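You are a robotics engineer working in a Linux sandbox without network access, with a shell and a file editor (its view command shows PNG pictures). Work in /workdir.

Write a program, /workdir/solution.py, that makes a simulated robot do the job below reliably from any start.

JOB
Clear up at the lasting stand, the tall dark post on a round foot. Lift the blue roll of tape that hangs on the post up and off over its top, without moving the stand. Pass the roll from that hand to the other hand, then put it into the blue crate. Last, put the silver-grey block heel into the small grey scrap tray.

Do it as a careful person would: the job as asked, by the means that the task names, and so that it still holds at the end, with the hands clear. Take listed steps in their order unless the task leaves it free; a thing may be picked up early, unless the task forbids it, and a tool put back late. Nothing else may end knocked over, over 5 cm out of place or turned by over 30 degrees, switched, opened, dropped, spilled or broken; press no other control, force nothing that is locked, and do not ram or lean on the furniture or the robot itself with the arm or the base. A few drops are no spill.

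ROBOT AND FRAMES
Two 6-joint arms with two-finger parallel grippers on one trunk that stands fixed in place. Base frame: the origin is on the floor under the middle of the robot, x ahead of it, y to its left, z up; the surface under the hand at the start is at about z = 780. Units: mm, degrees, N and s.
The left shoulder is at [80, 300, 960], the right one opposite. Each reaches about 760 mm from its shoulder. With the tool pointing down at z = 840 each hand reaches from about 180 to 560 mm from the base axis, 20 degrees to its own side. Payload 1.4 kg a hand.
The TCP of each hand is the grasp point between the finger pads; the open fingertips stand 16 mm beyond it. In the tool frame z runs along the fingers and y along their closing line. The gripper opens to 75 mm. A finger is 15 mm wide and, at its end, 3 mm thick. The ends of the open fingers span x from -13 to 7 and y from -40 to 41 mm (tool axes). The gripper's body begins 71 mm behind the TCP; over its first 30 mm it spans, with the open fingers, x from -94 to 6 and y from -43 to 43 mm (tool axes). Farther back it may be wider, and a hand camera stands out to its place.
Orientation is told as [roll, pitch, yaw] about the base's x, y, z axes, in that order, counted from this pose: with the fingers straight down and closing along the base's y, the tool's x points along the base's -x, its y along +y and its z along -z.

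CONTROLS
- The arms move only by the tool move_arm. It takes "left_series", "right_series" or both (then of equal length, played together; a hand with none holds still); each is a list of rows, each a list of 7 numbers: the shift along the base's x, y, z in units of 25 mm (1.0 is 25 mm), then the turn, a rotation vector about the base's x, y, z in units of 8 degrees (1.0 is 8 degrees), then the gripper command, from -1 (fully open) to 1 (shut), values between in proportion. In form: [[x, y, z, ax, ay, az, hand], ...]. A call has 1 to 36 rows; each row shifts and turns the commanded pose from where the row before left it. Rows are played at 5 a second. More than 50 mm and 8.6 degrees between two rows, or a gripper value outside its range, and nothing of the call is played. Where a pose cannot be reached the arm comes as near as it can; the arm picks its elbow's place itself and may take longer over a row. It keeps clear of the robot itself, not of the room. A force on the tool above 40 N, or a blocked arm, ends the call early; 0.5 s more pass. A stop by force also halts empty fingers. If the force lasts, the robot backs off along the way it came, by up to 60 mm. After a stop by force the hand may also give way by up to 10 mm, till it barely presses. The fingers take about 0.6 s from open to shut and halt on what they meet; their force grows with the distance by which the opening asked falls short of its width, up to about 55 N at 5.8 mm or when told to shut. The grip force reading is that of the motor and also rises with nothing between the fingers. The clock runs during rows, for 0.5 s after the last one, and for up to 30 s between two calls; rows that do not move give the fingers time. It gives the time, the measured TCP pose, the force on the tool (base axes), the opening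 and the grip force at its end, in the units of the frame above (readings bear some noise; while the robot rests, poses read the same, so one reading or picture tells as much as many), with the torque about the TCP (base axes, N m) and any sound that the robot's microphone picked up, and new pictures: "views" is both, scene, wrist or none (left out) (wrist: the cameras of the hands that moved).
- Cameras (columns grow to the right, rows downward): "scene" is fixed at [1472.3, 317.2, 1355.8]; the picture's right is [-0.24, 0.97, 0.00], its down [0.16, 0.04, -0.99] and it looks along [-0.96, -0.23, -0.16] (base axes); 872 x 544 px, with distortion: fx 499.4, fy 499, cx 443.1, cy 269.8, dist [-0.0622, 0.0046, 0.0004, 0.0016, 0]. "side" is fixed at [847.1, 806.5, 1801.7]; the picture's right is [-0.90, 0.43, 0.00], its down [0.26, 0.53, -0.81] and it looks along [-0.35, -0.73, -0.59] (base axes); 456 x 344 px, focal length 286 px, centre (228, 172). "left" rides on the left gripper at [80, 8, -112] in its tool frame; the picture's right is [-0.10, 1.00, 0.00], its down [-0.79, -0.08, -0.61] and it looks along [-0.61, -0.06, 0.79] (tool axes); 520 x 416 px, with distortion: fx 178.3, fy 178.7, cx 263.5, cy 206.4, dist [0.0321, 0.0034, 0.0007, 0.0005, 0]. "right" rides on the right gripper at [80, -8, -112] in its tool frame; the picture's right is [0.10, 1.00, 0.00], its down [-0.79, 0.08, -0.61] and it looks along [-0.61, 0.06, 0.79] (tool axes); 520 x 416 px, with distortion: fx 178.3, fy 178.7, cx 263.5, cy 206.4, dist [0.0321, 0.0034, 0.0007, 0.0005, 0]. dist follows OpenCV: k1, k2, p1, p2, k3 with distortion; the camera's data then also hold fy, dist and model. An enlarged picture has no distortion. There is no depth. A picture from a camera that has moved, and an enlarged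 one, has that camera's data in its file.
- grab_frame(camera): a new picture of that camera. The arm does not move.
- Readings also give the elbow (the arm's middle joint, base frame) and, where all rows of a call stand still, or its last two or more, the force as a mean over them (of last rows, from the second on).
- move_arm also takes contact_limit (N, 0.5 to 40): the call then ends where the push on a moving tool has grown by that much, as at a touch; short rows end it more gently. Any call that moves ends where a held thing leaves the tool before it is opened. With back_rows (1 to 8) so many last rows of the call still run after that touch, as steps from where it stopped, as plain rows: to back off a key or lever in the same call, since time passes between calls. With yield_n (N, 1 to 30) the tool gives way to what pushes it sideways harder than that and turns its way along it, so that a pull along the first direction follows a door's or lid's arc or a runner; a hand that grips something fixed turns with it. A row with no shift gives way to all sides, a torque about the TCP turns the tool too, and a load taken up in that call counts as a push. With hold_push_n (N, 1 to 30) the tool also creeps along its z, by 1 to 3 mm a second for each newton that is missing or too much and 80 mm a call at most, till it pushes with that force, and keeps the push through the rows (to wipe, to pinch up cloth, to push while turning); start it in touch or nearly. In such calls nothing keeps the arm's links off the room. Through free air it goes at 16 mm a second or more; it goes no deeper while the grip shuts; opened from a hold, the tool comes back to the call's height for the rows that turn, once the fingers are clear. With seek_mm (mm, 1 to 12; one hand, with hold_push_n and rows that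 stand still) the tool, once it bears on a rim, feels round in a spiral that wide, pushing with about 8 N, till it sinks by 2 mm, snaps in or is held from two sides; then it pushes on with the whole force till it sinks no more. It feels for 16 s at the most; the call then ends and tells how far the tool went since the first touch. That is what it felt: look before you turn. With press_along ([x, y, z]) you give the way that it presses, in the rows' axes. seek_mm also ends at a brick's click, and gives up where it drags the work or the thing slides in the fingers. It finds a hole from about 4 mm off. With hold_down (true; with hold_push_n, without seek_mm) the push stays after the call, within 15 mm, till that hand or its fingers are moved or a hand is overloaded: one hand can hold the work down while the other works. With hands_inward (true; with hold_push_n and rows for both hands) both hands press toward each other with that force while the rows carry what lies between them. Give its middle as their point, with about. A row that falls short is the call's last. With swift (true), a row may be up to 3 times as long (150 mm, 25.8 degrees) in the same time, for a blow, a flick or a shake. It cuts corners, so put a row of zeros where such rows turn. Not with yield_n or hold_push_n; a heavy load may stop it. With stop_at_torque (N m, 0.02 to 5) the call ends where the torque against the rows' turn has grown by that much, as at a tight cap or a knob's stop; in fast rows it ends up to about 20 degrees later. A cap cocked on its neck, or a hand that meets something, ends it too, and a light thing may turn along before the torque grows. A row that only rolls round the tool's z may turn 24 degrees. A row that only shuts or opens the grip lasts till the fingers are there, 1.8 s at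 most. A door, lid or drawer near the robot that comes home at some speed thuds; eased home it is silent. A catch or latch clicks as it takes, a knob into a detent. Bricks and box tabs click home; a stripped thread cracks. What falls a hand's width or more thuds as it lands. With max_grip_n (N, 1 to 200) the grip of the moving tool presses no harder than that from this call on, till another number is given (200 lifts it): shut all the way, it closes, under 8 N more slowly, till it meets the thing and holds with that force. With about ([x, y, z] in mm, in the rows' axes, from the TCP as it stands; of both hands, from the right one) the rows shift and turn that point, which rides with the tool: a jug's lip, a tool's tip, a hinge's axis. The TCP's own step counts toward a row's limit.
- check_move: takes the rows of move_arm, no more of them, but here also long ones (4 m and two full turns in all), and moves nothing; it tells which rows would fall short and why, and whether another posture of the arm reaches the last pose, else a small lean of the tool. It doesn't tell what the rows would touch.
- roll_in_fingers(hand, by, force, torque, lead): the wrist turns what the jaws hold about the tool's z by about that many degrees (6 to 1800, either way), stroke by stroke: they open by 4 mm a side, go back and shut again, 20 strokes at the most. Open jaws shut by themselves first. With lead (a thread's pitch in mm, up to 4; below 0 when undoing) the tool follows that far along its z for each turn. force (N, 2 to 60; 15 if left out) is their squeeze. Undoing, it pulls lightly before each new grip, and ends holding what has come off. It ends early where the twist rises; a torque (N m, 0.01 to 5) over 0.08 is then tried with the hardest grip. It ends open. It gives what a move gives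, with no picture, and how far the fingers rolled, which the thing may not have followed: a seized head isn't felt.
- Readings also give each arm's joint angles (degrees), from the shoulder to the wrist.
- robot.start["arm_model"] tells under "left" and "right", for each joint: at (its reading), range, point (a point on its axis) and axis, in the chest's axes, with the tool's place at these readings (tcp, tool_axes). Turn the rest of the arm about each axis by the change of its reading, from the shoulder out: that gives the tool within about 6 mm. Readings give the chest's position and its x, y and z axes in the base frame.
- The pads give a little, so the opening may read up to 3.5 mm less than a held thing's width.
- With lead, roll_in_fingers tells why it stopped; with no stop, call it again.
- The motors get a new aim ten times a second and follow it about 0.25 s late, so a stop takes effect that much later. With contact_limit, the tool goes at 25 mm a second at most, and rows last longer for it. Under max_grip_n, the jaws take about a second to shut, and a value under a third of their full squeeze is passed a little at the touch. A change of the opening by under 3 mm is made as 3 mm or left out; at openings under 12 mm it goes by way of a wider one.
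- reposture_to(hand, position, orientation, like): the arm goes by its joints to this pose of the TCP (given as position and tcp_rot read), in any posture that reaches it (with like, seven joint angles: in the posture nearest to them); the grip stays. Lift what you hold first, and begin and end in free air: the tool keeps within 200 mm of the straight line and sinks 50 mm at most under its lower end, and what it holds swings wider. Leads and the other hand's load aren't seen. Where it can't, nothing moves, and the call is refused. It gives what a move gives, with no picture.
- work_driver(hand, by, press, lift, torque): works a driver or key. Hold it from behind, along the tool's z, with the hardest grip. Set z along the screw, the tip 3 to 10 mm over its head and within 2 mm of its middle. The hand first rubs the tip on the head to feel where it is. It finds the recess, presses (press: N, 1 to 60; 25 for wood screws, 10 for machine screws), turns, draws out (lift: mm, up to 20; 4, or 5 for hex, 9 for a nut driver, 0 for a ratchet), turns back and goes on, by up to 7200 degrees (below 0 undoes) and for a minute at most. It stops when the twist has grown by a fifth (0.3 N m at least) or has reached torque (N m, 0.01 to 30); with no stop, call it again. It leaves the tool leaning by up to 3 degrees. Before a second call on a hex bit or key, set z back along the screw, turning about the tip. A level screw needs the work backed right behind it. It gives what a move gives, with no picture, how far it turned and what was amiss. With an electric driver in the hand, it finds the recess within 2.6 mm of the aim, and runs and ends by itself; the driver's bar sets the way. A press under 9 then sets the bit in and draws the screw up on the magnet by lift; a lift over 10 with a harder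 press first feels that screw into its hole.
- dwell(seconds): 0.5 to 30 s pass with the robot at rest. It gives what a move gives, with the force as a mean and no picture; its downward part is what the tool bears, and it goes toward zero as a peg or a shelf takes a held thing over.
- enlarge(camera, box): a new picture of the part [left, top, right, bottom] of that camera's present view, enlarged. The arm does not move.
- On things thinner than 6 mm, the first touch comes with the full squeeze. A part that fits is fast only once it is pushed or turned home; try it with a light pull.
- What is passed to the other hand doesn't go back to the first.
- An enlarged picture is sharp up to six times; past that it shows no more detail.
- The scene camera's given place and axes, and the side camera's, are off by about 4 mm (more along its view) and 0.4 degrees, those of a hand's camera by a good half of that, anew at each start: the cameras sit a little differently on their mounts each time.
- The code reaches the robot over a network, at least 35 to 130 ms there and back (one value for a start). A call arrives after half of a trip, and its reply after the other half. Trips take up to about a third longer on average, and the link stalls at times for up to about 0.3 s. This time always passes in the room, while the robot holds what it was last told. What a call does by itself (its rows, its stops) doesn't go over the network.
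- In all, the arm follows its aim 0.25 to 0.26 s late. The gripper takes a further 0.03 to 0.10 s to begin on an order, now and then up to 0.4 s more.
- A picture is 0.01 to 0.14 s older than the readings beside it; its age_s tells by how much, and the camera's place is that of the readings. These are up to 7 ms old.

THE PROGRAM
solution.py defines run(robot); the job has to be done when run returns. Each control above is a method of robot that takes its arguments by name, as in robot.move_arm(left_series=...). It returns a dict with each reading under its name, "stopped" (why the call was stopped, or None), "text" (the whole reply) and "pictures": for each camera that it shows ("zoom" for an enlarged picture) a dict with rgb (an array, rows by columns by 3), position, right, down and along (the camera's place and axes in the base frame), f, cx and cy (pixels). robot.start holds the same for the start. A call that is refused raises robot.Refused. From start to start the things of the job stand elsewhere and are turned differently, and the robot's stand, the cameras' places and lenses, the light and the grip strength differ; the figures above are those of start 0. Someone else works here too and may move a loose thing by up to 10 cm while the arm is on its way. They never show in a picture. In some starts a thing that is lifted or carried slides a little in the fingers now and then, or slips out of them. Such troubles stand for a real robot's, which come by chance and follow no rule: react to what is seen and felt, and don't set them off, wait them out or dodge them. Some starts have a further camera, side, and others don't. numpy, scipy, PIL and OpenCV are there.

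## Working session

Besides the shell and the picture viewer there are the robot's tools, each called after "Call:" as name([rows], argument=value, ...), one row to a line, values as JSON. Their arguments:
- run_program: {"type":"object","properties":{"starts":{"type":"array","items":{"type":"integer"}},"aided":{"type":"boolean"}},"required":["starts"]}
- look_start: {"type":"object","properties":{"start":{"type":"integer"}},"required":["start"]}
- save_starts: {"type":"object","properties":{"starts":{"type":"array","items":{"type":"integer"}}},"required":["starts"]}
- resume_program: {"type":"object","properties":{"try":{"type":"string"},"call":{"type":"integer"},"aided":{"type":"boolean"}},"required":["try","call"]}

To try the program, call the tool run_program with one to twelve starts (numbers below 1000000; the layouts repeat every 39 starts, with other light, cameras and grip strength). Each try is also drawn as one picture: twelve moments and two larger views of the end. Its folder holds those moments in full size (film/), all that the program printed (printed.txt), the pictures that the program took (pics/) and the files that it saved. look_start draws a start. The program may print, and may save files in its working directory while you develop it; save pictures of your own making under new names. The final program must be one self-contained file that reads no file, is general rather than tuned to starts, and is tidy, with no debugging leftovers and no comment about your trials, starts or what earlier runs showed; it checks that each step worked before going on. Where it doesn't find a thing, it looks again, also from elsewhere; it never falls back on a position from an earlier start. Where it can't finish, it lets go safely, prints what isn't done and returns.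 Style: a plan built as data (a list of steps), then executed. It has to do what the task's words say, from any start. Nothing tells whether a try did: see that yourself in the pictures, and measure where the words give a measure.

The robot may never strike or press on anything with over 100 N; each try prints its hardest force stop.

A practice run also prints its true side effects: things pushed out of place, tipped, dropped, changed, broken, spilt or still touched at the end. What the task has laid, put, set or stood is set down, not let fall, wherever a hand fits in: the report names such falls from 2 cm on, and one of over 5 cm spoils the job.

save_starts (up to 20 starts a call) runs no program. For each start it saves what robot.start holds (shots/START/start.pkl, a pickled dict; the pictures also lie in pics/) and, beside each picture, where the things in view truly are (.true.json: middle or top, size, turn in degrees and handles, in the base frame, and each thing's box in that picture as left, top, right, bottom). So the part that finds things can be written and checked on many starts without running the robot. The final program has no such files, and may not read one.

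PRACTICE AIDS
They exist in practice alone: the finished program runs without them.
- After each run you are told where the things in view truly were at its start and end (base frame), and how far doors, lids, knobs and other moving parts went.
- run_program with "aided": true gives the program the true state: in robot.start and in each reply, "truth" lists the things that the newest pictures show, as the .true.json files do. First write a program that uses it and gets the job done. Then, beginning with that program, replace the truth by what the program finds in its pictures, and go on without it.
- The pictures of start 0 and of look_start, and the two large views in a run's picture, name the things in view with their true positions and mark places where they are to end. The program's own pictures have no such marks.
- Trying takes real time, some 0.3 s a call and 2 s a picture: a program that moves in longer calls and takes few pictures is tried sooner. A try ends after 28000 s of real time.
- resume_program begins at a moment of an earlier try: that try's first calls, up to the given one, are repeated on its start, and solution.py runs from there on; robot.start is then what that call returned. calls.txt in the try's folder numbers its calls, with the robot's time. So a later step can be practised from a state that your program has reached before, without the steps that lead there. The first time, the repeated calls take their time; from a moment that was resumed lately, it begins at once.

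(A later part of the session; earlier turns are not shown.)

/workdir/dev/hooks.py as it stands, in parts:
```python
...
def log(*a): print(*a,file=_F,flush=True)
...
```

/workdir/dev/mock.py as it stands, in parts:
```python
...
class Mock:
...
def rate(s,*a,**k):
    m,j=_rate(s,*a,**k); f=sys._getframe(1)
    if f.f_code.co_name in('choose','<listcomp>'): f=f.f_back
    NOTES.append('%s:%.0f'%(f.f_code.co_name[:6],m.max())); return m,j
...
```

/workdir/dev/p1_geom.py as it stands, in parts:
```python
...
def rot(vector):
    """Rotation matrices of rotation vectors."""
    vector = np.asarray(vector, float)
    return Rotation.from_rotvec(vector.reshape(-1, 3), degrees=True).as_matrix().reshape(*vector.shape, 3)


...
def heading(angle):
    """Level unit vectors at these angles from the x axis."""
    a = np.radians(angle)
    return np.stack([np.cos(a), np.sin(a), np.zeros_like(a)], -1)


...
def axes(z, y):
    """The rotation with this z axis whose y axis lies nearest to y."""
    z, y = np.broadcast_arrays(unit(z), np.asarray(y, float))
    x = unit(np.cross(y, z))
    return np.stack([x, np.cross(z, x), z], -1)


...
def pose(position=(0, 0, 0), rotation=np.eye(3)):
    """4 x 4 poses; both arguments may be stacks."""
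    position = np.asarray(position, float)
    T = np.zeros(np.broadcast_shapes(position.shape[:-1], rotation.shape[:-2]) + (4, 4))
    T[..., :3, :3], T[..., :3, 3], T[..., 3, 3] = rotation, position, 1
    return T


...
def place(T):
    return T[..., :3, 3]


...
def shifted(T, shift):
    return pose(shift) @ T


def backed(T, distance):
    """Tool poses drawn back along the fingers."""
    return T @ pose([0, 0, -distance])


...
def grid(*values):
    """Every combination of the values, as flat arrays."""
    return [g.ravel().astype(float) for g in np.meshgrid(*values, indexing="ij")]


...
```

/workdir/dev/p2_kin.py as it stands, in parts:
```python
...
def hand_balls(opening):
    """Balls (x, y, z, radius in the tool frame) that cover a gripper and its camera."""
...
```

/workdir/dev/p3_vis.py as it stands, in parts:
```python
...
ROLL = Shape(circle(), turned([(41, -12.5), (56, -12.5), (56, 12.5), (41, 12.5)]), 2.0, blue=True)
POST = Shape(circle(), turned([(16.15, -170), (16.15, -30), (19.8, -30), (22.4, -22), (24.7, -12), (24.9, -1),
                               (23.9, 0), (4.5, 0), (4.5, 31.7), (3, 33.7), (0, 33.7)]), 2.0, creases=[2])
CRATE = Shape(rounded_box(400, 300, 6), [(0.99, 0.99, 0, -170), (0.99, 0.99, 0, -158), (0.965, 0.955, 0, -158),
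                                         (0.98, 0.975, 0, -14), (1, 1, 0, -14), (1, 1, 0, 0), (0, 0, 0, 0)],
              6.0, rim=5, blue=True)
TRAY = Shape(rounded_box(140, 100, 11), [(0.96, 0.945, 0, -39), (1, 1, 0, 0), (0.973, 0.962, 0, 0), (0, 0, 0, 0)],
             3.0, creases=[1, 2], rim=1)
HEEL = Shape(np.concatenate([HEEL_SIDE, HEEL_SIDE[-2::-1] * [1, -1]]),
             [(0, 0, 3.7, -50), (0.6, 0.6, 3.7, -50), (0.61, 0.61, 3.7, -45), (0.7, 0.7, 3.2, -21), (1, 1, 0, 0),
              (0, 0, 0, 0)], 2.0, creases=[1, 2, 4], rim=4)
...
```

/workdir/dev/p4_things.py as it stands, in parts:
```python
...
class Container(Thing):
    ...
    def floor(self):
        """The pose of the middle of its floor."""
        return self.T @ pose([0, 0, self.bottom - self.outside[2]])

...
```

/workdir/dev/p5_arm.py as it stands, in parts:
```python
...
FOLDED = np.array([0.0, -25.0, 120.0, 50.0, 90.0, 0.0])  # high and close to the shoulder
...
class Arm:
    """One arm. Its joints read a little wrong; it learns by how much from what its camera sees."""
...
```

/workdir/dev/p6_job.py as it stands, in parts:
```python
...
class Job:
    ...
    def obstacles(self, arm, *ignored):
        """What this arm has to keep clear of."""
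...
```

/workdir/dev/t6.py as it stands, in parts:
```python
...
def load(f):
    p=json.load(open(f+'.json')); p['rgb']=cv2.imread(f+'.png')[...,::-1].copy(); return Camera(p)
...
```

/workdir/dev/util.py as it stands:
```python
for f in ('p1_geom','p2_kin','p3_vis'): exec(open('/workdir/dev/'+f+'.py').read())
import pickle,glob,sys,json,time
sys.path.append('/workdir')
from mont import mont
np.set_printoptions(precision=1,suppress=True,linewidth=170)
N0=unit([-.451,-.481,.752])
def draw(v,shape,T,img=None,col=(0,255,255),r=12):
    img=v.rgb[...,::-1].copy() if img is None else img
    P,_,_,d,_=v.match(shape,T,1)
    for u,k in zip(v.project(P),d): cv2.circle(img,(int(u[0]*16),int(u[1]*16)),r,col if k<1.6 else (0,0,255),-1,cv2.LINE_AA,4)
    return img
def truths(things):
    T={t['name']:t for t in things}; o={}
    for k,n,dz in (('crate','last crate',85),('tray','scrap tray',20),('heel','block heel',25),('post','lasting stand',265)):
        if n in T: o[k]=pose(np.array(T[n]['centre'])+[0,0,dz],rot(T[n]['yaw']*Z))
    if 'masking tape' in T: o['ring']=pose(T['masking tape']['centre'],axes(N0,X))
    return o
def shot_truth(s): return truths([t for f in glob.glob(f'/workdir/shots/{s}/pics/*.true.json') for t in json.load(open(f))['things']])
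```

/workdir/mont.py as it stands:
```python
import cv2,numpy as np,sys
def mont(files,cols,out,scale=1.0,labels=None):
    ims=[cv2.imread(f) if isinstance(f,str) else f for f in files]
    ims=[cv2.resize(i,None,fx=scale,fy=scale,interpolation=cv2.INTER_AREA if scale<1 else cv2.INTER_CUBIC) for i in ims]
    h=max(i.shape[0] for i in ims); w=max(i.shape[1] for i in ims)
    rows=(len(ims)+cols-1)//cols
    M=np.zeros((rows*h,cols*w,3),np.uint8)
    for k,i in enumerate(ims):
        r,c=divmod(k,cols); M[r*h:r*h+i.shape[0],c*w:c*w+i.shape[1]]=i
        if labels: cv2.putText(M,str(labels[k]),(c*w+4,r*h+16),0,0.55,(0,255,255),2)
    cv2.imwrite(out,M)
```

Call:
run_program(starts=[0], aided=true)

```text
start 0: the program ran to its end; ended at 160 s after 93 calls; force stops 0; side effects: none; picture: runs/009_start0/film.png
truly, at the start (base frame, mm): masking tape middle [563.0, -241.0, 1235.0], turned -92.0 degrees; last crate middle [640.0, 350.0, 865.0], turned 0.0 degrees; block heel middle [543.0, -136.0, 816.0], turned -32.0 degrees; scrap tray middle [461.0, 57.0, 800.0], turned -129.0 degrees; lasting stand middle [561.0, -245.0, 1015.0], turned -90.0 degrees; insole board offcut middle [450.0, 66.0, 785.0], turned -48.0 degrees; sponge middle [600.0, -510.0, 796.0]; insole board offcut middle [498.0, 77.0, 785.0], turned -81.0 degrees; insole board offcut middle [448.0, 16.0, 785.0], turned -63.0 degrees; cement brush middle [460.0, -610.0, 788.0], turned 86.0 degrees; cement pot middle [590.0, -630.0, 808.0], turned -90.0 degrees; stand wing screw middle [586.0, -215.0, 1235.0], turned to 0.4 degrees (shut 0.0, open 180.0); staple carton flap middle [499.0, 645.0, 782.0], turned to 86.0 degrees (shut 0.0, open 88.0); stand pin middle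 [561.0, -245.0, 1268.0], turned to 0.5 degrees (shut 0.0, open 360.0)
truly, at the end (base frame, mm): masking tape middle [650.0, 361.0, 796.0], turned 58.0 degrees; last crate middle [640.0, 350.0, 865.0], turned 0.0 degrees; block heel middle [543.0, -136.0, 816.0], turned -32.0 degrees; scrap tray middle [461.0, 57.0, 800.0], turned -129.0 degrees; lasting stand middle [561.0, -245.0, 1015.0], turned -90.0 degrees; insole board offcut middle [448.0, 16.0, 785.0], turned -63.0 degrees; insole board offcut middle [450.0, 66.0, 785.0], turned -48.0 degrees; insole board offcut middle [498.0, 77.0, 785.0], turned -81.0 degrees; stand wing screw middle [586.0, -215.0, 1235.0], turned to 0.2 degrees (shut 0.0, open 180.0); stand pin middle [561.0, -245.0, 1268.0], turned to 0.5 degrees (shut 0.0, open 360.0)
truly, parts that move: stand wing screw turns from 0 (shut) to 180 (open) degrees: 0.4 at the start, 0.2 to 0.4 on the way, 0.2 at the end; staple carton flap turns from 0 (shut) to 88 (open) degrees: 86 at the start, 86 to 86 on the way, 86 at the end; stand pin turns from 0 (shut) to 360 (open) degrees: 0.5 at the start, 0.5 to 0.5 on the way, 0.5 at the end; magazine cover slides from 0 (shut) to 105 (open) mm: 0 at the start, 0 to 0 on the way, 0 at the end; stapler trigger turns from 0 (shut) to 24 (open) degrees: -0 at the start, -0 to -0 on the way, -0 at the end
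  ~~~~^^^^^^^^^^^
  File "solution.py", line 1098, in run
    step()
    ~~~~^^
  File "solution.py", line 1087, in stow_heel
    self.grasp(arm, heel, grips, *self.choose(arm, np.stack([backed(tools, 80), tools, shifted(tools, 70 * Z)], 1),
                                  ~~~~~~~~~~~^^^^^^^^^^^^^^^^^^^^^^^^^^^^^^^^^^^^^^^^^^^^^^^^^^^^^^^^^^^^^^^^^^^^^^
                                              arm.cover(grips.opening), self.obstacles(arm, heel)))
                                              ^^^^^^^^^^^^^^^^^^^^^^^^^^^^^^^^^^^^^^^^^^^^^^^^^^^^
  File "solution.py", line 918, in choose
    raise Trouble(f"the {arm.side} hand has no room")
<run_path>.Trouble: the right hand has no room
```

```bash
cd /workdir/runs/009_start0; cut -c1-175 log.txt | head -150
```

```text
#1 t3 l slide<raise_hands<run 11 [ 308.3  298.5 1036.7] lag [-0.7 -0.2  3.3  0.  -0.2  0. ] F [-1.3 -0.9 -4.4] w 75.0
#2 t4 l slide<raise_hands<run 2 [ 318.4  298.8 1019.7] lag [ 0.4  1.  -0.7  0.  -0.5  0.3] F [2.1 0.6 1.6] w 75.0
#3 t7 r slide<raise_hands<run 11 [ 396.2 -299.4 1032.4] lag [ 1.6 -0.3  7.6 -0.1 -1.3  0. ] F [ 0.5  0.5 -1.1] w 75.0
#4 t9 r slide<raise_hands<run 4 [ 320.2 -300.2 1022.6] lag [ 0.9 -0.1  0.6  0.  -0.3 -0.2] F [1.6 0.8 1.9] w 75.0
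  see#5 scene search<spot<survey CRATE 0.91 [632.5 351.8 949.4] n [0.0, -0.0, 1.0] d [ 4.5 -2.2 -0.6  0.3  0.2 -0.2]
  see#6 scene search<survey<run ROLL 0.73 [ 558.1 -239.9 1233.3] n [0.44, 0.48, -0.76] d [ 20.5  10.1   2.1 -35.4  21.5   8.9]
  see#7 scene sight<search<survey ROLL 0.87 [ 559.  -239.7 1233.5] n [0.45, 0.48, -0.75] d [ 0.9  0.2  0.2  0.8 -0.6 -0.1]
  see#8 scene sight<survey<run POST 0.55 [ 566.6 -238.4 1279.3] n [0.01, -0.0, 1.0] d [7.5 1.4 0.8 0.2 0.5 0. ]
#9 t14 l travel<look_at<calibrate 9 [ 390.   297.7 1131.5] lag [ 3.4 -0.3  4.1  0.2 -1.  -0. ] F [-0.8  1.3 -2.4] w 75.0
  offset left [ 0.3  0.2  1.2  1.   0.1 -0.3]
  see#10 left calibrate<run<run CRATE 0.77 [650.5 353.5 974.7] n [-0.04, 0.01, 1.0] d [18.   1.8 25.2 -0.8 -2.1 -0.6]
#11 t18 l travel<look_at<calibrate 12 [ 425.5  438.5 1109.1] lag [-0.1  2.   0.3 -0.3 -0.3  0. ] F [-2.3 -2.3 -0.7] w 75.0
  offset left [ 0.  -0.2  1.1  1.9 -0.4  0.4]
  see#12 left calibrate<run<run CRATE 0.67 [639.  357.  946.5] n [-0.01, -0.03, 1.0] d [ 6.5  5.2 -2.9  1.6 -0.8 -0.8]
#13 t23 l travel<calibrate<run 14 [ 319.3  299.4 1016.5] lag [ 0.3  0.6 -0.8  0.  -0.3  0.3] F [0.2 2.3 0.2] w 75.0
#14 t29 r travel<look_at<calibrate 25 [ 411.4   21.1 1160. ] lag [ 2.1  3.3  2.6 -0.  -0.5  0.3] F [-1.3 -1.7 -2.9] w 75.0
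  offset right [-0.5  0.1  0.9  1.1 -0.1  0.6]
  see#15 right calibrate<run<run CRATE 0.77 [640.4 370.2 977. ] n [-0.04, -0.01, 1.0] d [ 7.9 18.4 27.5  0.7 -2.1 -0.1]
#16 t35 r travel<look_at<calibrate 18 [ 391.1 -238.5 1319.2] lag [-0.7 -0.7  2.1 -0.  -0.6 -0.3] F [0.7 0.9 0.9] w 75.0
  offset right [-0.2  0.2  0.8  1.1 -0.2  0.4]
  see#17 right calibrate<run<run ROLL 0.74 [ 562.  -246.7 1230.8] n [-0.45, -0.48, 0.75] d [-1.5 -2.   7.   6.6 26.  16.4]
  see#17 right calibrate<run<run POST 0.73 [ 559.5 -251.5 1276.4] n [-0.0, -0.01, 1.0] d [-2.5 -4.8 -0.2  0.3 -0.1  0. ]
#18 t42 r travel<look_at<calibrate 26 [ 374.9 -232.3 1341.9] lag [0.1 0.2 0.1 0.1 0.1 0.1] F [-0.8 -0.1 -2.2] w 75.0
  see#19 right calibrate<run<run ROLL 0.73 [ 562.8 -238.4 1230.8] n [-0.45, -0.49, 0.75] d [-0.7 -3.6  6.  26.2 17.1 27.5]
  see#19 right calibrate<run<run POST 0.34 [ 571.  -240.7 1268.6] n [0.06, -0.05, 1.0] d [ 12.   -6.3 -10.1   2.7   3.7   0. ]
#20 t45 r set_opening<grasp<lift_off 0 [ 374.9 -232.7 1341.9] lag [0.1 0.5 0.1 0.1 0.1 0.1] F [-0.6 -0.1 -0.3] w 60.0
#21 t53 r travel<grasp<lift_off 30 [ 428.5 -180.2 1196.4] lag [ 0.   0.2 -4.8 -0.3  0.5  0.1] F [ 0.9 -0.8  1.4] w 60.0
  see#22 right sight<spot<grasp ROLL 0.96 [ 559.3 -242.6 1230.7] n [-0.44, -0.49, 0.75] d [-3.5  1.1 -0.7 -0.1  0.1  0.8]
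#23 t54 r slide<grasp<lift_off 4 [ 453.4 -192.9 1189.1] lag [ 1.1 -2.   6.1  0.5 -0.8  0.1] F [-1.5 -0.4 -1.9] w 60.0
#24 t56 r slide<grasp<lift_off 2 [ 455.7 -195.1 1197.4] lag [-0.1 -1.9  8.6  0.8 -1.   0. ] F [ 0.1  1.3 -2.8] w 60.0
#25 t57 r slide<grasp<lift_off 3 [ 473.2 -206.9 1213.8] lag [ 3.5  0.2  1.4 -0.1 -0.1  0.1] F [-4.2 -1.7 -1.5] w 60.0
#26 t58 r slide<grasp<lift_off 1 [ 478.4 -204.  1207. ] lag [ 1.7 -0.8  0.8 -0.   0.  -0.1] F [-0.5  0.1 -0.3] w 60.0
  see#27 right sight<spot<grasp ROLL 0.92 [ 560.  -245.1 1230.6] n [-0.44, -0.49, 0.75] d [ 0.7 -2.5 -0.1  1.6  2.1 -3. ]
#28 t59 r slide<grasp<lift_off 2 [ 491.3 -209.7 1214.5] lag [ 2.1 -0.4 -0.2  0.1  0.3 -0.6] F [-3.6 -2.5 -2.3] w 60.0
#29 t61 r slide<grasp<lift_off 3 [ 511.9 -222.3 1218.7] lag [ 3.4  1.2  0.1  0.1  0.1 -0.1] F [-4.8 -2.3 -2. ] w 60.0
#30 t63 r set_opening<grasp<lift_off 0 [ 513.  -221.6 1217.9] lag [ 2.2  0.5  0.9  0.2  0.  -0.1] F [-3.2 -0.5 -0.8] w 24.5
  see#31 right check_hold<lift_off<run ROLL 0.86 [ 559.3 -245.4 1230.7] n [-0.46, -0.48, 0.75] d [-0.7 -0.3  0.1 -1.  -1.4  0.6]
#32 t64 r slide<lift_off<run 4 [ 513.9 -221.5 1223.2] lag [ 0.6 -1.   2.2 -0.9  0.7  0.1] F [ 1.7  1.4 -0.8] w 24.5
  see#33 right check_hold<lift_off<run ROLL 0.85 [ 560.7 -244.5 1234.1] n [-0.41, -0.43, 0.81] d [-0.2  0.3 -0.4 -0.2 -0.1  0.4]
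  see#34 right sight<lift_off<run POST 0.59 [ 557.1 -249.9 1275.9] n [0.02, -0.01, 1.0] d [-3.2 -1.4 -1.1  0.4  1.1  0. ]
#35 t67 r slide<lift_off<run 6 [ 512.6 -223.5 1232. ] lag [-0.2 -2.2  4.7 -0.9  0.8 -0.1] F [ 0.8  1.2 -2.9] w 24.5
  see#36 right check_hold<lift_off<run ROLL 0.87 [ 560.8 -245.2 1240.7] n [-0.31, -0.33, 0.89] d [ 0.3 -0.1  0.3 -0.5 -0.5  1.1]
  see#37 right sight<lift_off<run POST 0.59 [ 557.5 -250.1 1276.2] n [0.02, -0.01, 1.0] d [-2.8 -1.6 -0.8  0.4  1.  -0. ]
#38 t69 r slide<lift_off<run 8 [ 511.9 -225.  1246.1] lag [-1.5 -3.9  8.3 -0.5  0.2 -0. ] F [-0.5  0.4 -2.1] w 24.5
  see#39 right check_hold<lift_off<run ROLL 0.91 [ 561.2 -245.4 1250. ] n [-0.16, -0.17, 0.97] d [ 0.1  0.3 -0.5 -0.3 -0.3  1.9]
  see#40 right sight<lift_off<run POST 0.54 [ 556.4 -250.  1275.8] n [-0.0, -0.01, 1.0] d [-3.9 -1.6 -1.2  0.4 -0.2  0. ]
#41 t72 r slide<lift_off<run 9 [ 509.7 -230.3 1269. ] lag [-0.6 -1.9  9.1  0.3 -0.7 -0.1] F [-2.9 -0.8 -4. ] w 24.5
  see#42 right check_hold<lift_off<run ROLL 0.95 [ 559.6 -250.5 1267.9] n [0.01, 0.01, 1.0] d [ 0.2 -0.1  0.3  0.1 -0.3 -1.1]
  see#43 right sight<lift_off<run POST 0.62 [ 552.8 -250.2 1281. ] n [-0.05, -0.01, 1.0] d [-7.5 -1.8  4.   0.6 -3.1 -0. ]
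#44 t74 r slide<lift_off<run 4 [ 510.5 -229.2 1288.9] lag [-0.5 -0.9  8.2  0.3 -0.6 -0.2] F [-2.9 -1.  -3.6] w 24.5
#45 t76 r slide<lift_off<run 4 [ 510.4 -228.5 1308.9] lag [-0.5 -0.8  7.2  0.2 -0.6 -0.3] F [-2.8 -2.4 -5.3] w 24.5
#46 t78 r slide<lift_off<run 8 [ 510.6 -228.9 1354.5] lag [-0.7 -0.3  5.6  0.2 -0.5 -0.2] F [-4.2 -2.1 -5.3] w 24.5
  see#47 right check_hold<hand_over<run ROLL 0.96 [ 560.6 -248.9 1353. ] n [0.03, 0.01, 1.0] d [ 0.2  0.1 -0.7  0.   1.2  0.3]
#49 t88 r travel<hand_over<run 35 [456.5  16.1 965.1] lag [-2.1 -1.7  8.4  0.8 -1.4  0.1] F [0.5 1.  1.3] w 24.2
  see#50 right check_hold<hand_over<run ROLL 0.61 [471.4  73.7 962.6] n [0.03, 0.02, 1.0] d [ 2.5  5.1 -1.1 -0.3  0.   0.1]
#51 t90 l set_opening<grasp<hand_over 0 [ 318.7  298.9 1015.5] lag [ 0.8  1.1  0.3  0.  -0.4  0.1] F [1.2 1.1 1.6] w 45.0
#52 t93 l travel<grasp<hand_over 11 [ 448.5  127.4 1046.9] lag [ 0.3  0.3 -2.8  0.2  0.5  0.1] F [-5.3  3.2 -4.3] w 45.0
  see#53 left sight<spot<grasp ROLL 0.91 [466.3  74.6 961.3] n [0.02, 0.03, 1.0] d [-5.1  0.9 -1.3 -0.3 -0.   2.3]
#54 t95 l slide<grasp<hand_over 2 [ 448.1  127.2 1022.7] lag [-0.5 -0.   3.5 -0.1 -0.8  0.5] F [ 4.3 -2.2  1.9] w 45.0
#55 t96 l slide<grasp<hand_over 1 [ 447.3  126.5 1028.9] lag [-0.4  0.4  3.4 -0.2 -0.7  0. ] F [ 4.1 -0.5  2.9] w 45.0
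#56 t97 l slide<grasp<hand_over 3 [ 455.9  124.8 1016.4] lag [ 1.3  0.3 -7.4  0.3  0.5 -0.2] F [-0.4 -0.2  2. ] w 45.0
#57 t98 l slide<grasp<hand_over 2 [ 456.8  124.5 1004.2] lag [ 1.8  0.6 -5.6  0.2  0.6 -0. ] F [0.2 0.2 0.9] w 45.0
  see#58 left sight<spot<grasp ROLL 0.84 [466.7  76.1 961. ] n [0.03, 0.03, 1.0] d [ 0.4  1.5 -0.3 -0.   0.2  1.7]
#59 t100 l slide<grasp<hand_over 2 [461.7 123.  992.4] lag [ 2.5  2.6 -6.1  0.2  0.5  0.7] F [-1.3 -0.4  1.6] w 45.0
#60 t101 l slide<grasp<hand_over 3 [473.3 122.4 969.6] lag [ 1.4  3.3 -6.6  0.2  0.3  0.6] F [-1.8 -0.3  0.9] w 45.0
#61 t103 l set_opening<grasp<hand_over 0 [468.4 122.1 965.4] lag [ 6.2  3.7 -2.2 -0.3 -0.7  2.6] F [-4.3  0.5  0.8] w 16.8
#62 t105 r set_opening<let_go<hand_over 0 [456.   15.8 969.5] lag [-1.5 -1.3  4.  -0.  -0.6 -0.1] F [-0.7 -0.2  1.2] w 60.2
#63 t107 r slide<let_go<hand_over 8 [436.9 -50.4 967.7] lag [-0.9 -2.6  5.7  0.1 -0.8  0. ] F [ 2.9  1.6 -2.4] w 60.2
#65 t116 r travel<hand_over<run 35 [ 319.2 -298.4 1010.6] lag [ 0.3 -1.6  5.  -0.1 -0.2 -0.8] F [ 0.5  1.5 -1.8] w 60.2
#66 t117 l hand_over<run<run 0 [469.7 123.6 964.7] lag [ 4.9  2.1 -1.5 -0.2 -0.7  1. ] F [-3.2  1.   0. ] w 16.5
  see#67 left check_hold<hand_over<run ROLL 0.73 [466.9  78.2 958.2] n [0.04, 0.04, 1.0] d [-2.4  0.5 -2.1 -0.4  0.8 -0.9]
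  see#68 left check_hold<set_down<stow_roll ROLL 0.73 [467.   78.2 958.1] n [0.04, 0.04, 1.0] d [ 0.  -0.  -0.   0.   0.   0.2]
#69 t124 l travel<set_down<stow_roll 25 [601.6 384.3 876.6] lag [ 1.7  4.5  0.9  0.3 -0.4  0.4] F [-8.  -1.7 -1.8] w 16.0
  see#70 left check_hold<set_down<stow_roll ROLL 0.28 [634.6 354.4 868.7] n [-0.04, -0.02, 1.0] d [ 0.2  1.3  0.4  1.4 -2.5  0.7]
  see#71 left sight<set_down<stow_roll CRATE 0.01 [635.3 353.  946.6] n [0.01, 0.02, 1.0] d [-1.3 -5.8 -4.2 -0.7  0.3 -0.1]
#72 t126 l slide<set_down<stow_roll 6 [600.4 390.8 813.8] lag [ 4.7  2.3  9.9  0.6 -1.7  0.3] F [ 7.1 -0.2 -0.8] w 16.0
#73 t127 l slide<set_down<stow_roll 1 [600.6 389.9 816.4] lag [ 7.5  1.  16.2  0.8 -2.4  0.2] F [-0.8 -0.8 -3.5] w 16.0
#74 t128 l slide<set_down<stow_roll 1 [604.4 389.5 823.4] lag [ 6.6  0.3 15.3  0.5 -2.2 -0. ] F [11.1  2.  -1.9] w 16.0
#75 t129 l set_down<stow_roll<run 1 [604.5 389.4 819.2] lag [ 6.4  0.4 14.4  0.6 -2.1  0. ] F [ 8.9  0.8 -1.2] w 16.0
#76 t130 l set_down<stow_roll<run 1 [605.3 389.6 816. ] lag [ 5.6  0.2 12.6  0.5 -1.9 -0. ] F [ 8.4  1.2 -1.4] w 16.0
#77 t131 l set_down<stow_roll<run 1 [604.2 389.2 810.8] lag [ 6.6  0.6 12.8  0.5 -2.   0. ] F [ 6.6  1.4 -0.9] w 16.0
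#78 t132 l set_down<stow_roll<run 1 [603.7 389.2 806.5] lag [ 7.   0.6 12.1  0.5 -1.9  0.1] F [10.4  1.7 -0.5] w 16.0
#79 t134 l set_down<stow_roll<run 1 [604.  389.2 806.2] lag [ 6.7  0.6  7.4  0.5 -1.8  0. ] F [9.2 1.3 0.6] w 16.0
#80 t136 l set_opening<let_go<set_down 0 [608.1 389.8 807.1] lag [ 2.7 -0.   6.3  0.4 -0.9  0.1] F [6.8 1.3 0.2] w 45.0
#81 t138 l slide<let_go<set_down 7 [590.3 370.2 870.5] lag [-1.6 -1.5  5.8  0.1 -0.1  0.3] F [8.  0.9 1.1] w 45.0
  see#82 left sight<stow_roll<run ROLL 0.41 [636.4 359.3 796.7] n [0.0, -0.01, 1.0] d [-0.8  0.9 -1.4  0.2  0.8  2.4]
#83 t145 l travel<stow_roll<run 28 [ 320.4  300.4 1017.6] lag [-0.8 -0.4 -1.9 -0.1 -0.1 -0.5] F [1.1 0.2 1.8] w 45.0
  see#84 scene search<spot<find TRAY 0.64 [759.1 125.6 817. ] n [-0.02, 0.06, 1.0] d [319.3  72.5   5.   -3.8   0.5  44.8]
  see#85 scene sight<search<spot TRAY 0.60 [769.7 130.2 824.8] n [-0.01, 0.12, 0.99] d [10.6  4.6  7.8 -3.5  0.8  3.6]
#86 t154 r travel<look_at<find 34 [628.   51.3 968.3] lag [-0.1  0.6 -4.1 -0.4  0.2  0.3] F [-0.1 -0.9  0.8] w 60.2
  see#87 right sight<spot<find TRAY 0.43 [793.1 111.4 817. ] n [-0.03, 0.02, 1.0] d [ 23.4 -18.8  -7.8   6.3  -2.1  -9.9]
  see#88 right search<spot<find TRAY 0.56 [461.4  44.4 831.8] n [-0.05, 0.06, 1.0] d [-239.3  -59.7   19.8   -2.1   -4.   -39.9]
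  see#89 right sight<search<spot TRAY 0.61 [461.3  51.3 828.1] n [-0.02, 0.04, 1.0] d [-0.1  6.9 -3.7  0.8  1.8 -0.7]
  see#90 scene search<spot<find HEEL 0.88 [ 537.9 -133.1  839.9] n [0.02, -0.01, 1.0] d [ 6.1  2.8  2.9  0.3  1.3 -4.4]
  see#91 scene sight<search<spot HEEL 0.75 [ 542.3 -130.8  842.7] n [0.01, -0.01, 1.0] d [ 4.5  2.3  2.8  0.2 -1.   2.1]
#92 t160 r travel<look_at<find 13 [496.3 -81.9 948.9] lag [-1.7 -1.8  8.   0.3 -0.7 -0.3] F [4.9 2.7 1.2] w 60.2
  see#93 right sight<spot<find HEEL 0.67 [ 536.  -135.4  845.7] n [0.1, -0.12, 0.99] d [-6.3 -4.5  3.   6.4  5.4  1. ]
TROUBLE the right hand has no room
Traceback (most recent call last):
  File "solution.py", line 1167, in run
    try: _run(_R(robot))
         ~~~~^^^^^^^^^^^
  File "solution.py", line 1098, in run
    step()
    ~~~~^^
  File "solution.py", line 1087, in stow_heel
    self.grasp(arm, heel, grips, *self.choose(arm, np.stack([backed(tools, 80), tools, shifted(tools, 70 * Z)], 1),
                                  ~~~~~~~~~~~^^^^^^^^^^^^^^^^^^^^^^^^^^^^^^^^^^^^^^^^^^^^^^^^^^^^^^^^^^^^^^^^^^^^^^
  File "solution.py", line 918, in choose
    raise Trouble(f"the {arm.side} hand has no room")
<run_path>.Trouble: the right hand has no room

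cpu 16.348802385
```

View /workdir/runs/009_start0/film.png

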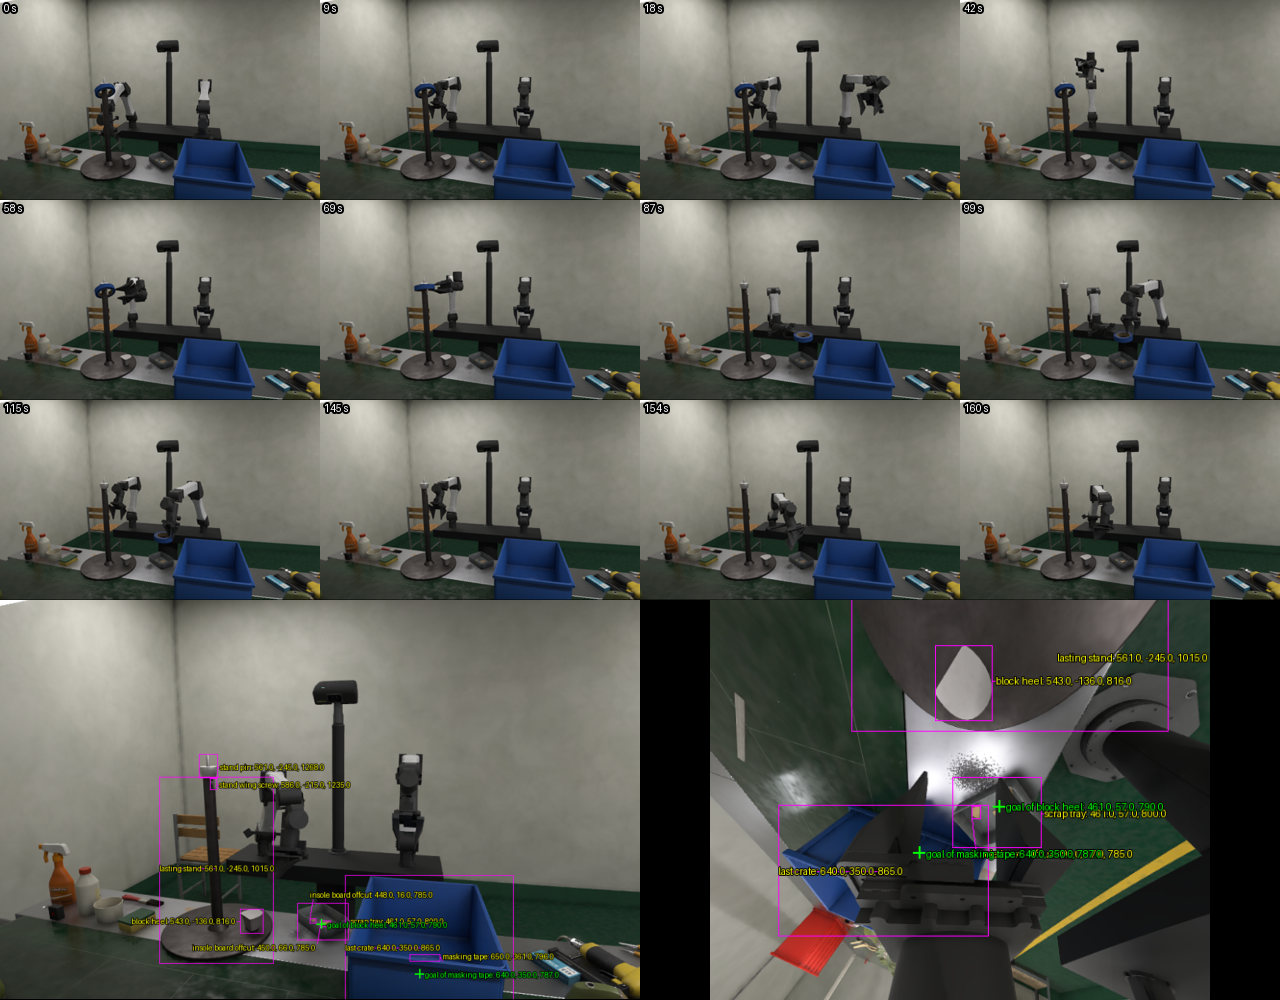

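```bash
cd /workdir/dev; cat > ov.py <<'E'
import sys,glob,cv2; sys.path.append('/workdir')
from mont import mont
ims=[]
for a in sys.argv[1:]:
    if '_' in a: run=a; continue
    f=glob.glob(f'/workdir/runs/{run}/o{int(a):03d}*.jpg')[0]; i=cv2.imread(f); s=min(520/i.shape[1],417/i.shape[0]); ims.append(cv2.resize(i,None,fx=s,fy=s,interpolation=cv2.INTER_AREA))
mont(ims,min(4,len(ims)),'/workdir/v/a.png',.9)
E
python3 ov.py 009_start0 19 42 43 50 58 67 70 82 85 88 89 93
```

```text
(no output)
```

View /workdir/v/a.png

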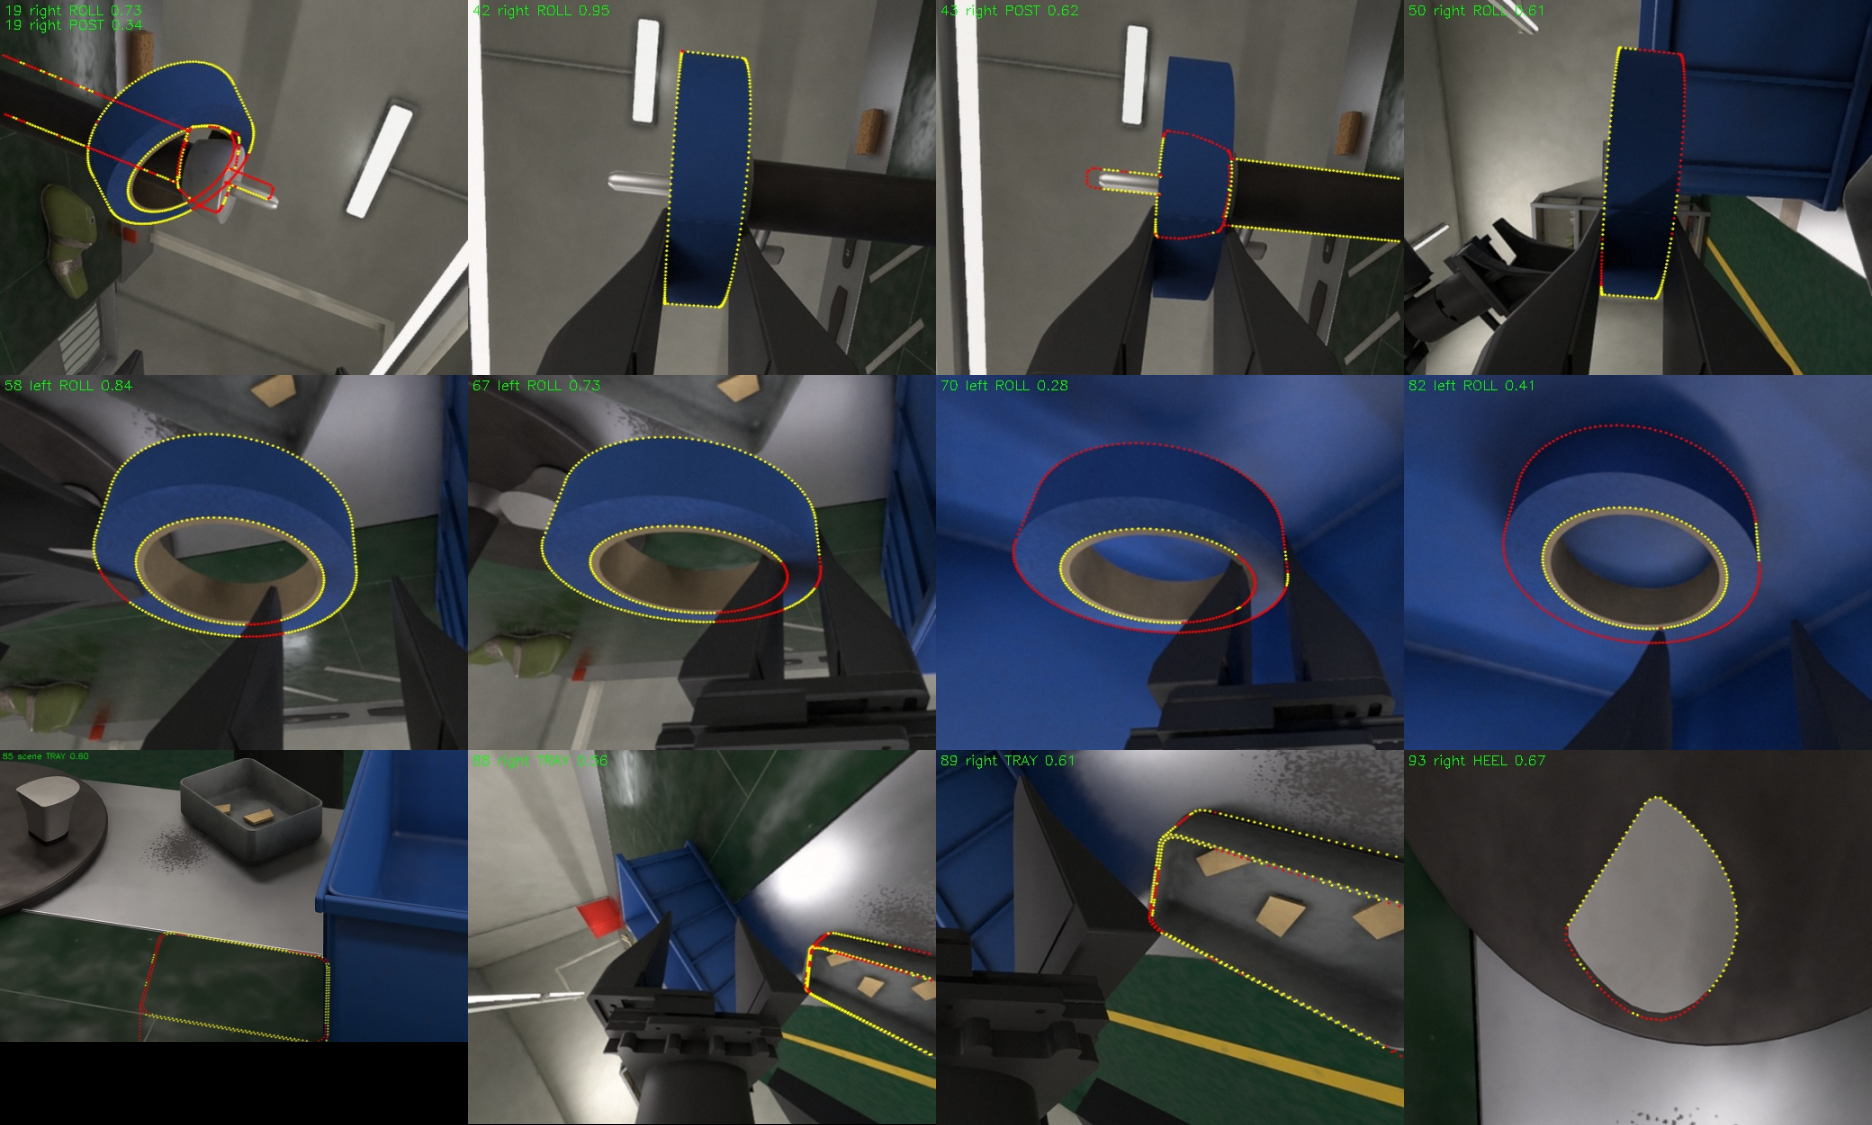

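```bash
cd /workdir/dev; cat > t14.py <<'E'
from util import *
np.set_printoptions(precision=2,suppress=True,linewidth=170)
P,J=pickle.load(open(sys.argv[1]+'/log.pkl','rb'))
for side in ('right','left'):
    prev=None
    for s,qa,q,F,who in J:
        if s!=side: continue
        if prev is not None: print(s[0],who[:9].ljust(9),'d',' '.join('%6.1f'%x for x in (qa-prev)[:4]),' lag',' '.join('%5.2f'%x for x in qa-q))
        prev=qa
E
python3 t14.py ../runs/009_start0
```

```text
r slide<rai d   -0.1  -24.6   25.5   -9.0  lag  0.03 -0.04  0.01 -0.26  0.14  0.22
r travel<lo d   40.0   31.9  -41.9  -14.9  lag  0.17  0.82 -1.30  0.22  0.00 -0.36
r travel<lo d  -21.1  -30.0    6.7   -3.4  lag  0.16 -0.20  0.13 -0.46  0.44 -0.19
r travel<lo d    5.6    6.7  -17.4   25.1  lag -0.04  0.12 -0.22  0.22 -0.14  0.17
r set_openi d   -0.0   -0.0    0.0   -0.0  lag  0.06  0.14 -0.25  0.23 -0.04  0.20
r travel<gr d   19.7   18.4   56.5 -130.5  lag  0.03  0.05  0.72  0.08  0.06  0.35
r slide<gra d   -5.1   -0.5   -2.4   10.0  lag -0.41 -0.34 -0.70  0.41 -0.54  0.37
r slide<gra d   -0.4   -0.4   -1.5    0.4  lag -0.25 -0.46 -1.10  0.56 -0.21  0.32
r slide<gra d   -3.5    1.4   -4.2    5.4  lag -0.34  0.46 -0.78  0.56 -0.45  0.29
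r slide<gra d   -0.1    0.8    0.4   -0.1  lag -0.27  0.16 -0.41  0.45 -0.16  0.20
r slide<gra d   -1.3    2.3   -6.8    7.6  lag -0.15  0.59 -0.86  0.50  0.48  0.11
r slide<gra d   -3.2    2.5   -4.6    4.3  lag -0.10  0.76 -1.09  0.61  0.08  0.27
r set_openi d   -0.0   -0.0    0.0   -0.0  lag -0.10  0.44 -0.85  0.60  0.04  0.31
r slide<lif d   -0.2   -1.2   -1.5    6.3  lag -0.21 -0.25 -0.45  1.44 -0.45 -0.40
r slide<lif d   -0.3   -1.6   -2.7    9.5  lag -0.26 -0.33 -0.95  2.00 -0.25 -0.49
r slide<lif d   -0.3   -1.0   -5.7   13.9  lag -0.41 -0.54 -1.27  1.91 -0.43 -0.39
r slide<lif d   -0.4    0.6   -9.1   15.9  lag -0.20  0.11 -1.73  0.71 -0.11 -0.11
r slide<lif d    0.2    1.6   -6.2    4.7  lag -0.05  0.39 -1.96  0.84  0.13 -0.07
r slide<lif d    0.1    1.7   -6.6    4.8  lag -0.02  0.53 -1.91  0.65  0.27 -0.17
r slide<lif d    0.0    6.2  -19.1   12.9  lag  0.04  0.77 -2.19  0.84  0.23 -0.05
r travel<ha d   -1.2   15.0   80.5  -96.9  lag -0.14 -0.74  0.55 -1.46 -0.27  0.06
r set_openi d   -0.0    0.0   -0.0   -0.0  lag -0.04 -0.86  0.47  0.19  0.03 -0.49
r slide<let d   -9.5   -5.4   11.0   -5.6  lag -0.40 -1.16  0.33  0.32 -0.43 -0.33
r travel<ha d  -18.8  -48.7  -25.3  129.3  lag -0.11  0.05 -1.09  0.83  0.51  0.49
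r travel<lo d   33.7   80.3  -76.1  -17.1  lag  0.04  0.48 -0.26  0.25 -0.03 -0.33
r travel<lo d    0.2  -15.7   15.0   32.9  lag  0.00 -1.39  0.70 -0.07  0.23  0.29
l slide<rai d   -0.1   -4.8   10.1  -12.0  lag -0.15 -0.39  0.59 -0.69  0.13  0.10
l travel<lo d    8.1    4.2  -16.7   -8.9  lag  0.15  0.20 -0.35 -0.85  0.32 -0.22
l travel<lo d  -45.4   21.3  -14.7    9.4  lag -0.44  0.20 -0.09 -0.07 -0.56 -0.10
l travel<ca d   37.2  -25.1   30.8   -2.9  lag -0.06 -0.21  0.42 -0.47  0.18  0.17
l set_openi d    0.0   -0.0    0.0   -0.0  lag -0.26 -0.15  0.18 -0.39 -0.07 -0.15
l travel<gr d   24.2   49.7  -59.9   21.7  lag -0.06  0.45 -0.14  0.24 -0.03  0.01
l slide<gra d    0.2   -1.1    5.8   -4.1  lag  0.15 -0.75  0.45 -0.41  0.43  0.49
l slide<gra d    0.2   -1.2    0.6   -0.7  lag  0.02 -0.72  0.42 -0.41  0.11  0.02
l slide<gra d   -0.4    1.3    3.6   -4.8  lag -0.09  0.56  0.73 -0.69 -0.04 -0.26
l slide<gra d   -0.1    1.4    0.1   -0.2  lag -0.22  0.84 -0.10 -0.10 -0.18 -0.19
l slide<gra d   -0.3    1.1    1.1   -1.9  lag -0.41  0.70  0.23 -0.37  0.12  0.31
l slide<gra d   -0.5    1.9    2.6   -4.6  lag -0.40  0.23  1.07 -0.98  0.16  0.16
l set_openi d   -0.0   -0.0    0.0   -0.0  lag -0.57  0.33  0.17 -1.09  0.91  1.86
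l hand_over d    0.0    0.0   -0.0    0.0  lag -0.39  0.17  0.26 -1.11  0.36  0.48
l travel<se d  -30.5   34.2  -39.9    8.6  lag -0.36  0.54 -1.14  0.20  0.23 -0.06
l slide<set d   -0.4   -0.2   12.8  -13.0  lag -0.05 -1.08  0.23 -0.86  0.43  0.08
l slide<set d    0.3   -1.3    0.8   -0.8  lag  0.14 -1.41 -0.36 -0.67  0.54  0.15
l slide<set d    0.2   -0.3   -0.6    0.2  lag  0.13 -1.32 -0.36 -0.53  0.25  0.03
l set_down< d    0.0    0.1    0.9   -1.0  lag  0.14 -1.32 -0.16 -0.67  0.34  0.05
l set_down< d    0.0    0.1    0.9   -1.0  lag  0.13 -1.30  0.14 -0.80  0.27  0.02
l set_down< d   -0.0    0.2    0.8   -1.0  lag  0.10 -1.15 -0.16 -0.77  0.27  0.04
l set_down< d   -0.0    0.2    0.8   -1.0  lag  0.12 -0.80 -0.69 -0.43  0.30  0.09
l set_down< d    0.0    0.2    0.7   -0.9  lag  0.11 -0.52 -0.20 -1.10  0.29  0.03
l set_openi d   -0.0   -0.0    0.0   -0.0  lag  0.13 -0.64  0.07 -0.33  0.34  0.12
l slide<let d    2.0  -10.1    4.5    6.1  lag  0.20 -0.74  0.06  0.65  0.27  0.38
l travel<st d    5.1  -76.0   64.4   -1.6  lag -0.16 -0.32  0.65 -0.39 -0.51 -0.47
```

```bash
cd /workdir/dev; cat > t15.py <<'E'
from mock import *
Arm.rate=_rate
seen=set()
for n in range(0,39,2):
    m=Mock(n); j=Job(m)
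    for t,s in zip(j.things,(POST,ROLL,CRATE,HEEL,TRAY)): t.T=m.G[id(s)]
    j.roll.T=None
    for a in j.arms.values(): a.joints=FOLDED.copy()
    arm=j.arms['right']; heel=j.heel; P=[0,10,20,30,40,50]
    angle,pitch=grid([0,90,180,270],P); G=pose([2,0,-8],axes(-Z,heading(angle))@rot(-pitch[:,None]*Y)); tools=heel.T@G
    a=arm.rate(np.stack([backed(tools,70),tools,shifted(tools,50*Z)],1),hand_balls(75),j.obstacles(arm,heel))[0].reshape(4,-1)
    b=[]
    for g in G[6:12]:
        T=pose(place(j.tray.floor())+50*Z,rot(np.arange(0,360,10)[:,None]*Z))@g
        b.append(arm.rate(np.stack([shifted(T,55*Z),T,backed(T,60)],1),hand_balls(70),j.obstacles(arm,heel))[0].max())
    f=lambda v:' '.join('%2d'%x if x>-9 else ' .' for x in v)
    print('%2d'%n,place(heel.T)[:2],place(j.tray.T)[:2],'|'.join(f(r) for r in a),' put',f(b))
E
export OMP_NUM_THREADS=1 OPENBLAS_NUM_THREADS=1; python3 t15.py
```

```text
Traceback (most recent call last):
  File "/workdir/dev/t15.py", line 2, in <module>
    Arm.rate=_rate
             ^^^^^
NameError: name '_rate' is not defined. Did you mean: 'Crate'?
```

```bash
cd /workdir/dev; sed -i 's/^Arm.rate=_rate$//' t15.py; export OMP_NUM_THREADS=1 OPENBLAS_NUM_THREADS=1; python3 t15.py
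```

```text
 0 [ 543. -136.] [461.  57.]  .  .  .  .  .  .| .  . -2  7 20 26| .  . 15  .  .  .| .  .  .  .  .  .  put  .  . 10 20 20 17
 2 [ 493. -236.] [466.   2.]  .  .  .  .  .  .|-6 -7 -2  7 20 30|24 25 15  .  .  .| .  .  .  .  .  .  put -5  . 20 20 20 21
 4 [ 493. -236.] [435. -69.]  .  .  .  .  .  .|-6 -7 -2  7 20 20|24 25 15  .  .  .| .  .  .  .  .  .  put 19 19 20 20 21 20
 6 [ 493. -336.] [ 475. -172.]  .  .  .  .  .  .|-6 -7 -2  7 20 30|24 25  3  .  .  .| .  .  .  .  .  .  put 19 20 20 20 20 20
 8 [ 493. -236.] [523.  -7.]  .  .  .  .  .  .|-6 -7 -2  7 20 30|24 25 15  .  .  .| .  .  .  .  .  .  put  .  . 14 20 20 20
10 [ 493. -236.] [434. -53.]  .  .  .  .  .  .|-6 -7 -2  7 20 30|24 25 15  .  .  .| .  .  .  .  .  .  put 19 19 20 20 20 20
12 [ 493. -236.] [500. -74.]  .  .  .  .  .  .|-6 -7 -2  7 20 30|24 25 15  .  .  .| .  .  .  .  .  .  put 18 20 20 20 20 21
14 [ 543. -186.] [583.  20.]  .  .  .  .  .  .| . -7 -2  7 20 30| . 25 15  .  .  .| .  .  .  .  .  .  put  .  .  .  . 20 21
16 [ 493. -236.] [561. -19.]  .  .  .  .  .  .|-6 -7 -2  7 20 30|24 25 15  .  .  .| .  .  .  .  .  .  put  .  .  . 20 20 20
18 [ 493. -236.] [408.  25.]  .  .  .  .  .  .|-6 -7 -2  7 20 30|24 25 15  .  .  .| .  .  .  .  .  .  put  8  9  5 17 20 21
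20 [ 493. -286.] [ 497. -105.]  .  .  .  .  .  .|-6 -7 -2  7 20 30|24 25 10  .  .  .| .  .  .  .  .  .  put  3 20 20 20 20 21
22 [ 493. -236.] [460.   7.]  .  .  .  .  .  .|-6 -7 -2  7 20 30|24 25 15  .  .  .| .  .  .  .  .  .  put -4 10 14 18 20 21
24 [ 543. -336.] [ 541. -108.]  .  .  .  .  .  .| . -7 -2  7 20 30| . 25  4  .  .  .| .  .  .  .  .  .  put -2  . 20 20 20 20
26 [ 543. -186.] [580. -33.]  .  .  .  .  .  .| . -7 -2  7 20 30| . 25 15  .  .  .| .  .  .  .  .  .  put  .  .  .  3  9 12
28 [ 593. -236.] [574. -23.]  .  .  .  .  .  .| .  . -2  7 20 30| .  .  .  .  .  .| .  .  .  .  .  .  put  .  .  .  5 15 19
30 [ 493. -236.] [417.  19.]  .  .  .  .  .  .|-6 -7 -2  7 20 30|24 25 15  .  .  .| .  .  .  .  .  .  put  4  5  6 20 20 21
32 [ 493. -236.] [459. -10.]  .  .  .  .  .  .|-6 -7 -2  7 20 30|24 25 15  .  .  .| .  .  .  .  .  .  put  2 17 18 20 20 20
34 [ 543. -286.] [ 542. -106.]  .  .  .  .  .  .| . -7 -2  7 20 30| . 25 11  .  .  .| .  .  .  .  .  .  put 10  . 20 20 21 20
36 [ 593. -236.] [578. -80.]  .  .  .  .  .  .| .  . -2  7 20 30| .  .  .  .  .  .| .  .  .  .  .  .  put  .  .  . 20 20 21
38 [ 493. -236.] [395.  -2.]  .  .  .  .  .  .|-6 -7 -2  7 20 30|24 25 15  .  .  .| .  .  .  .  .  .  put 19 19 20 20 20 20
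```

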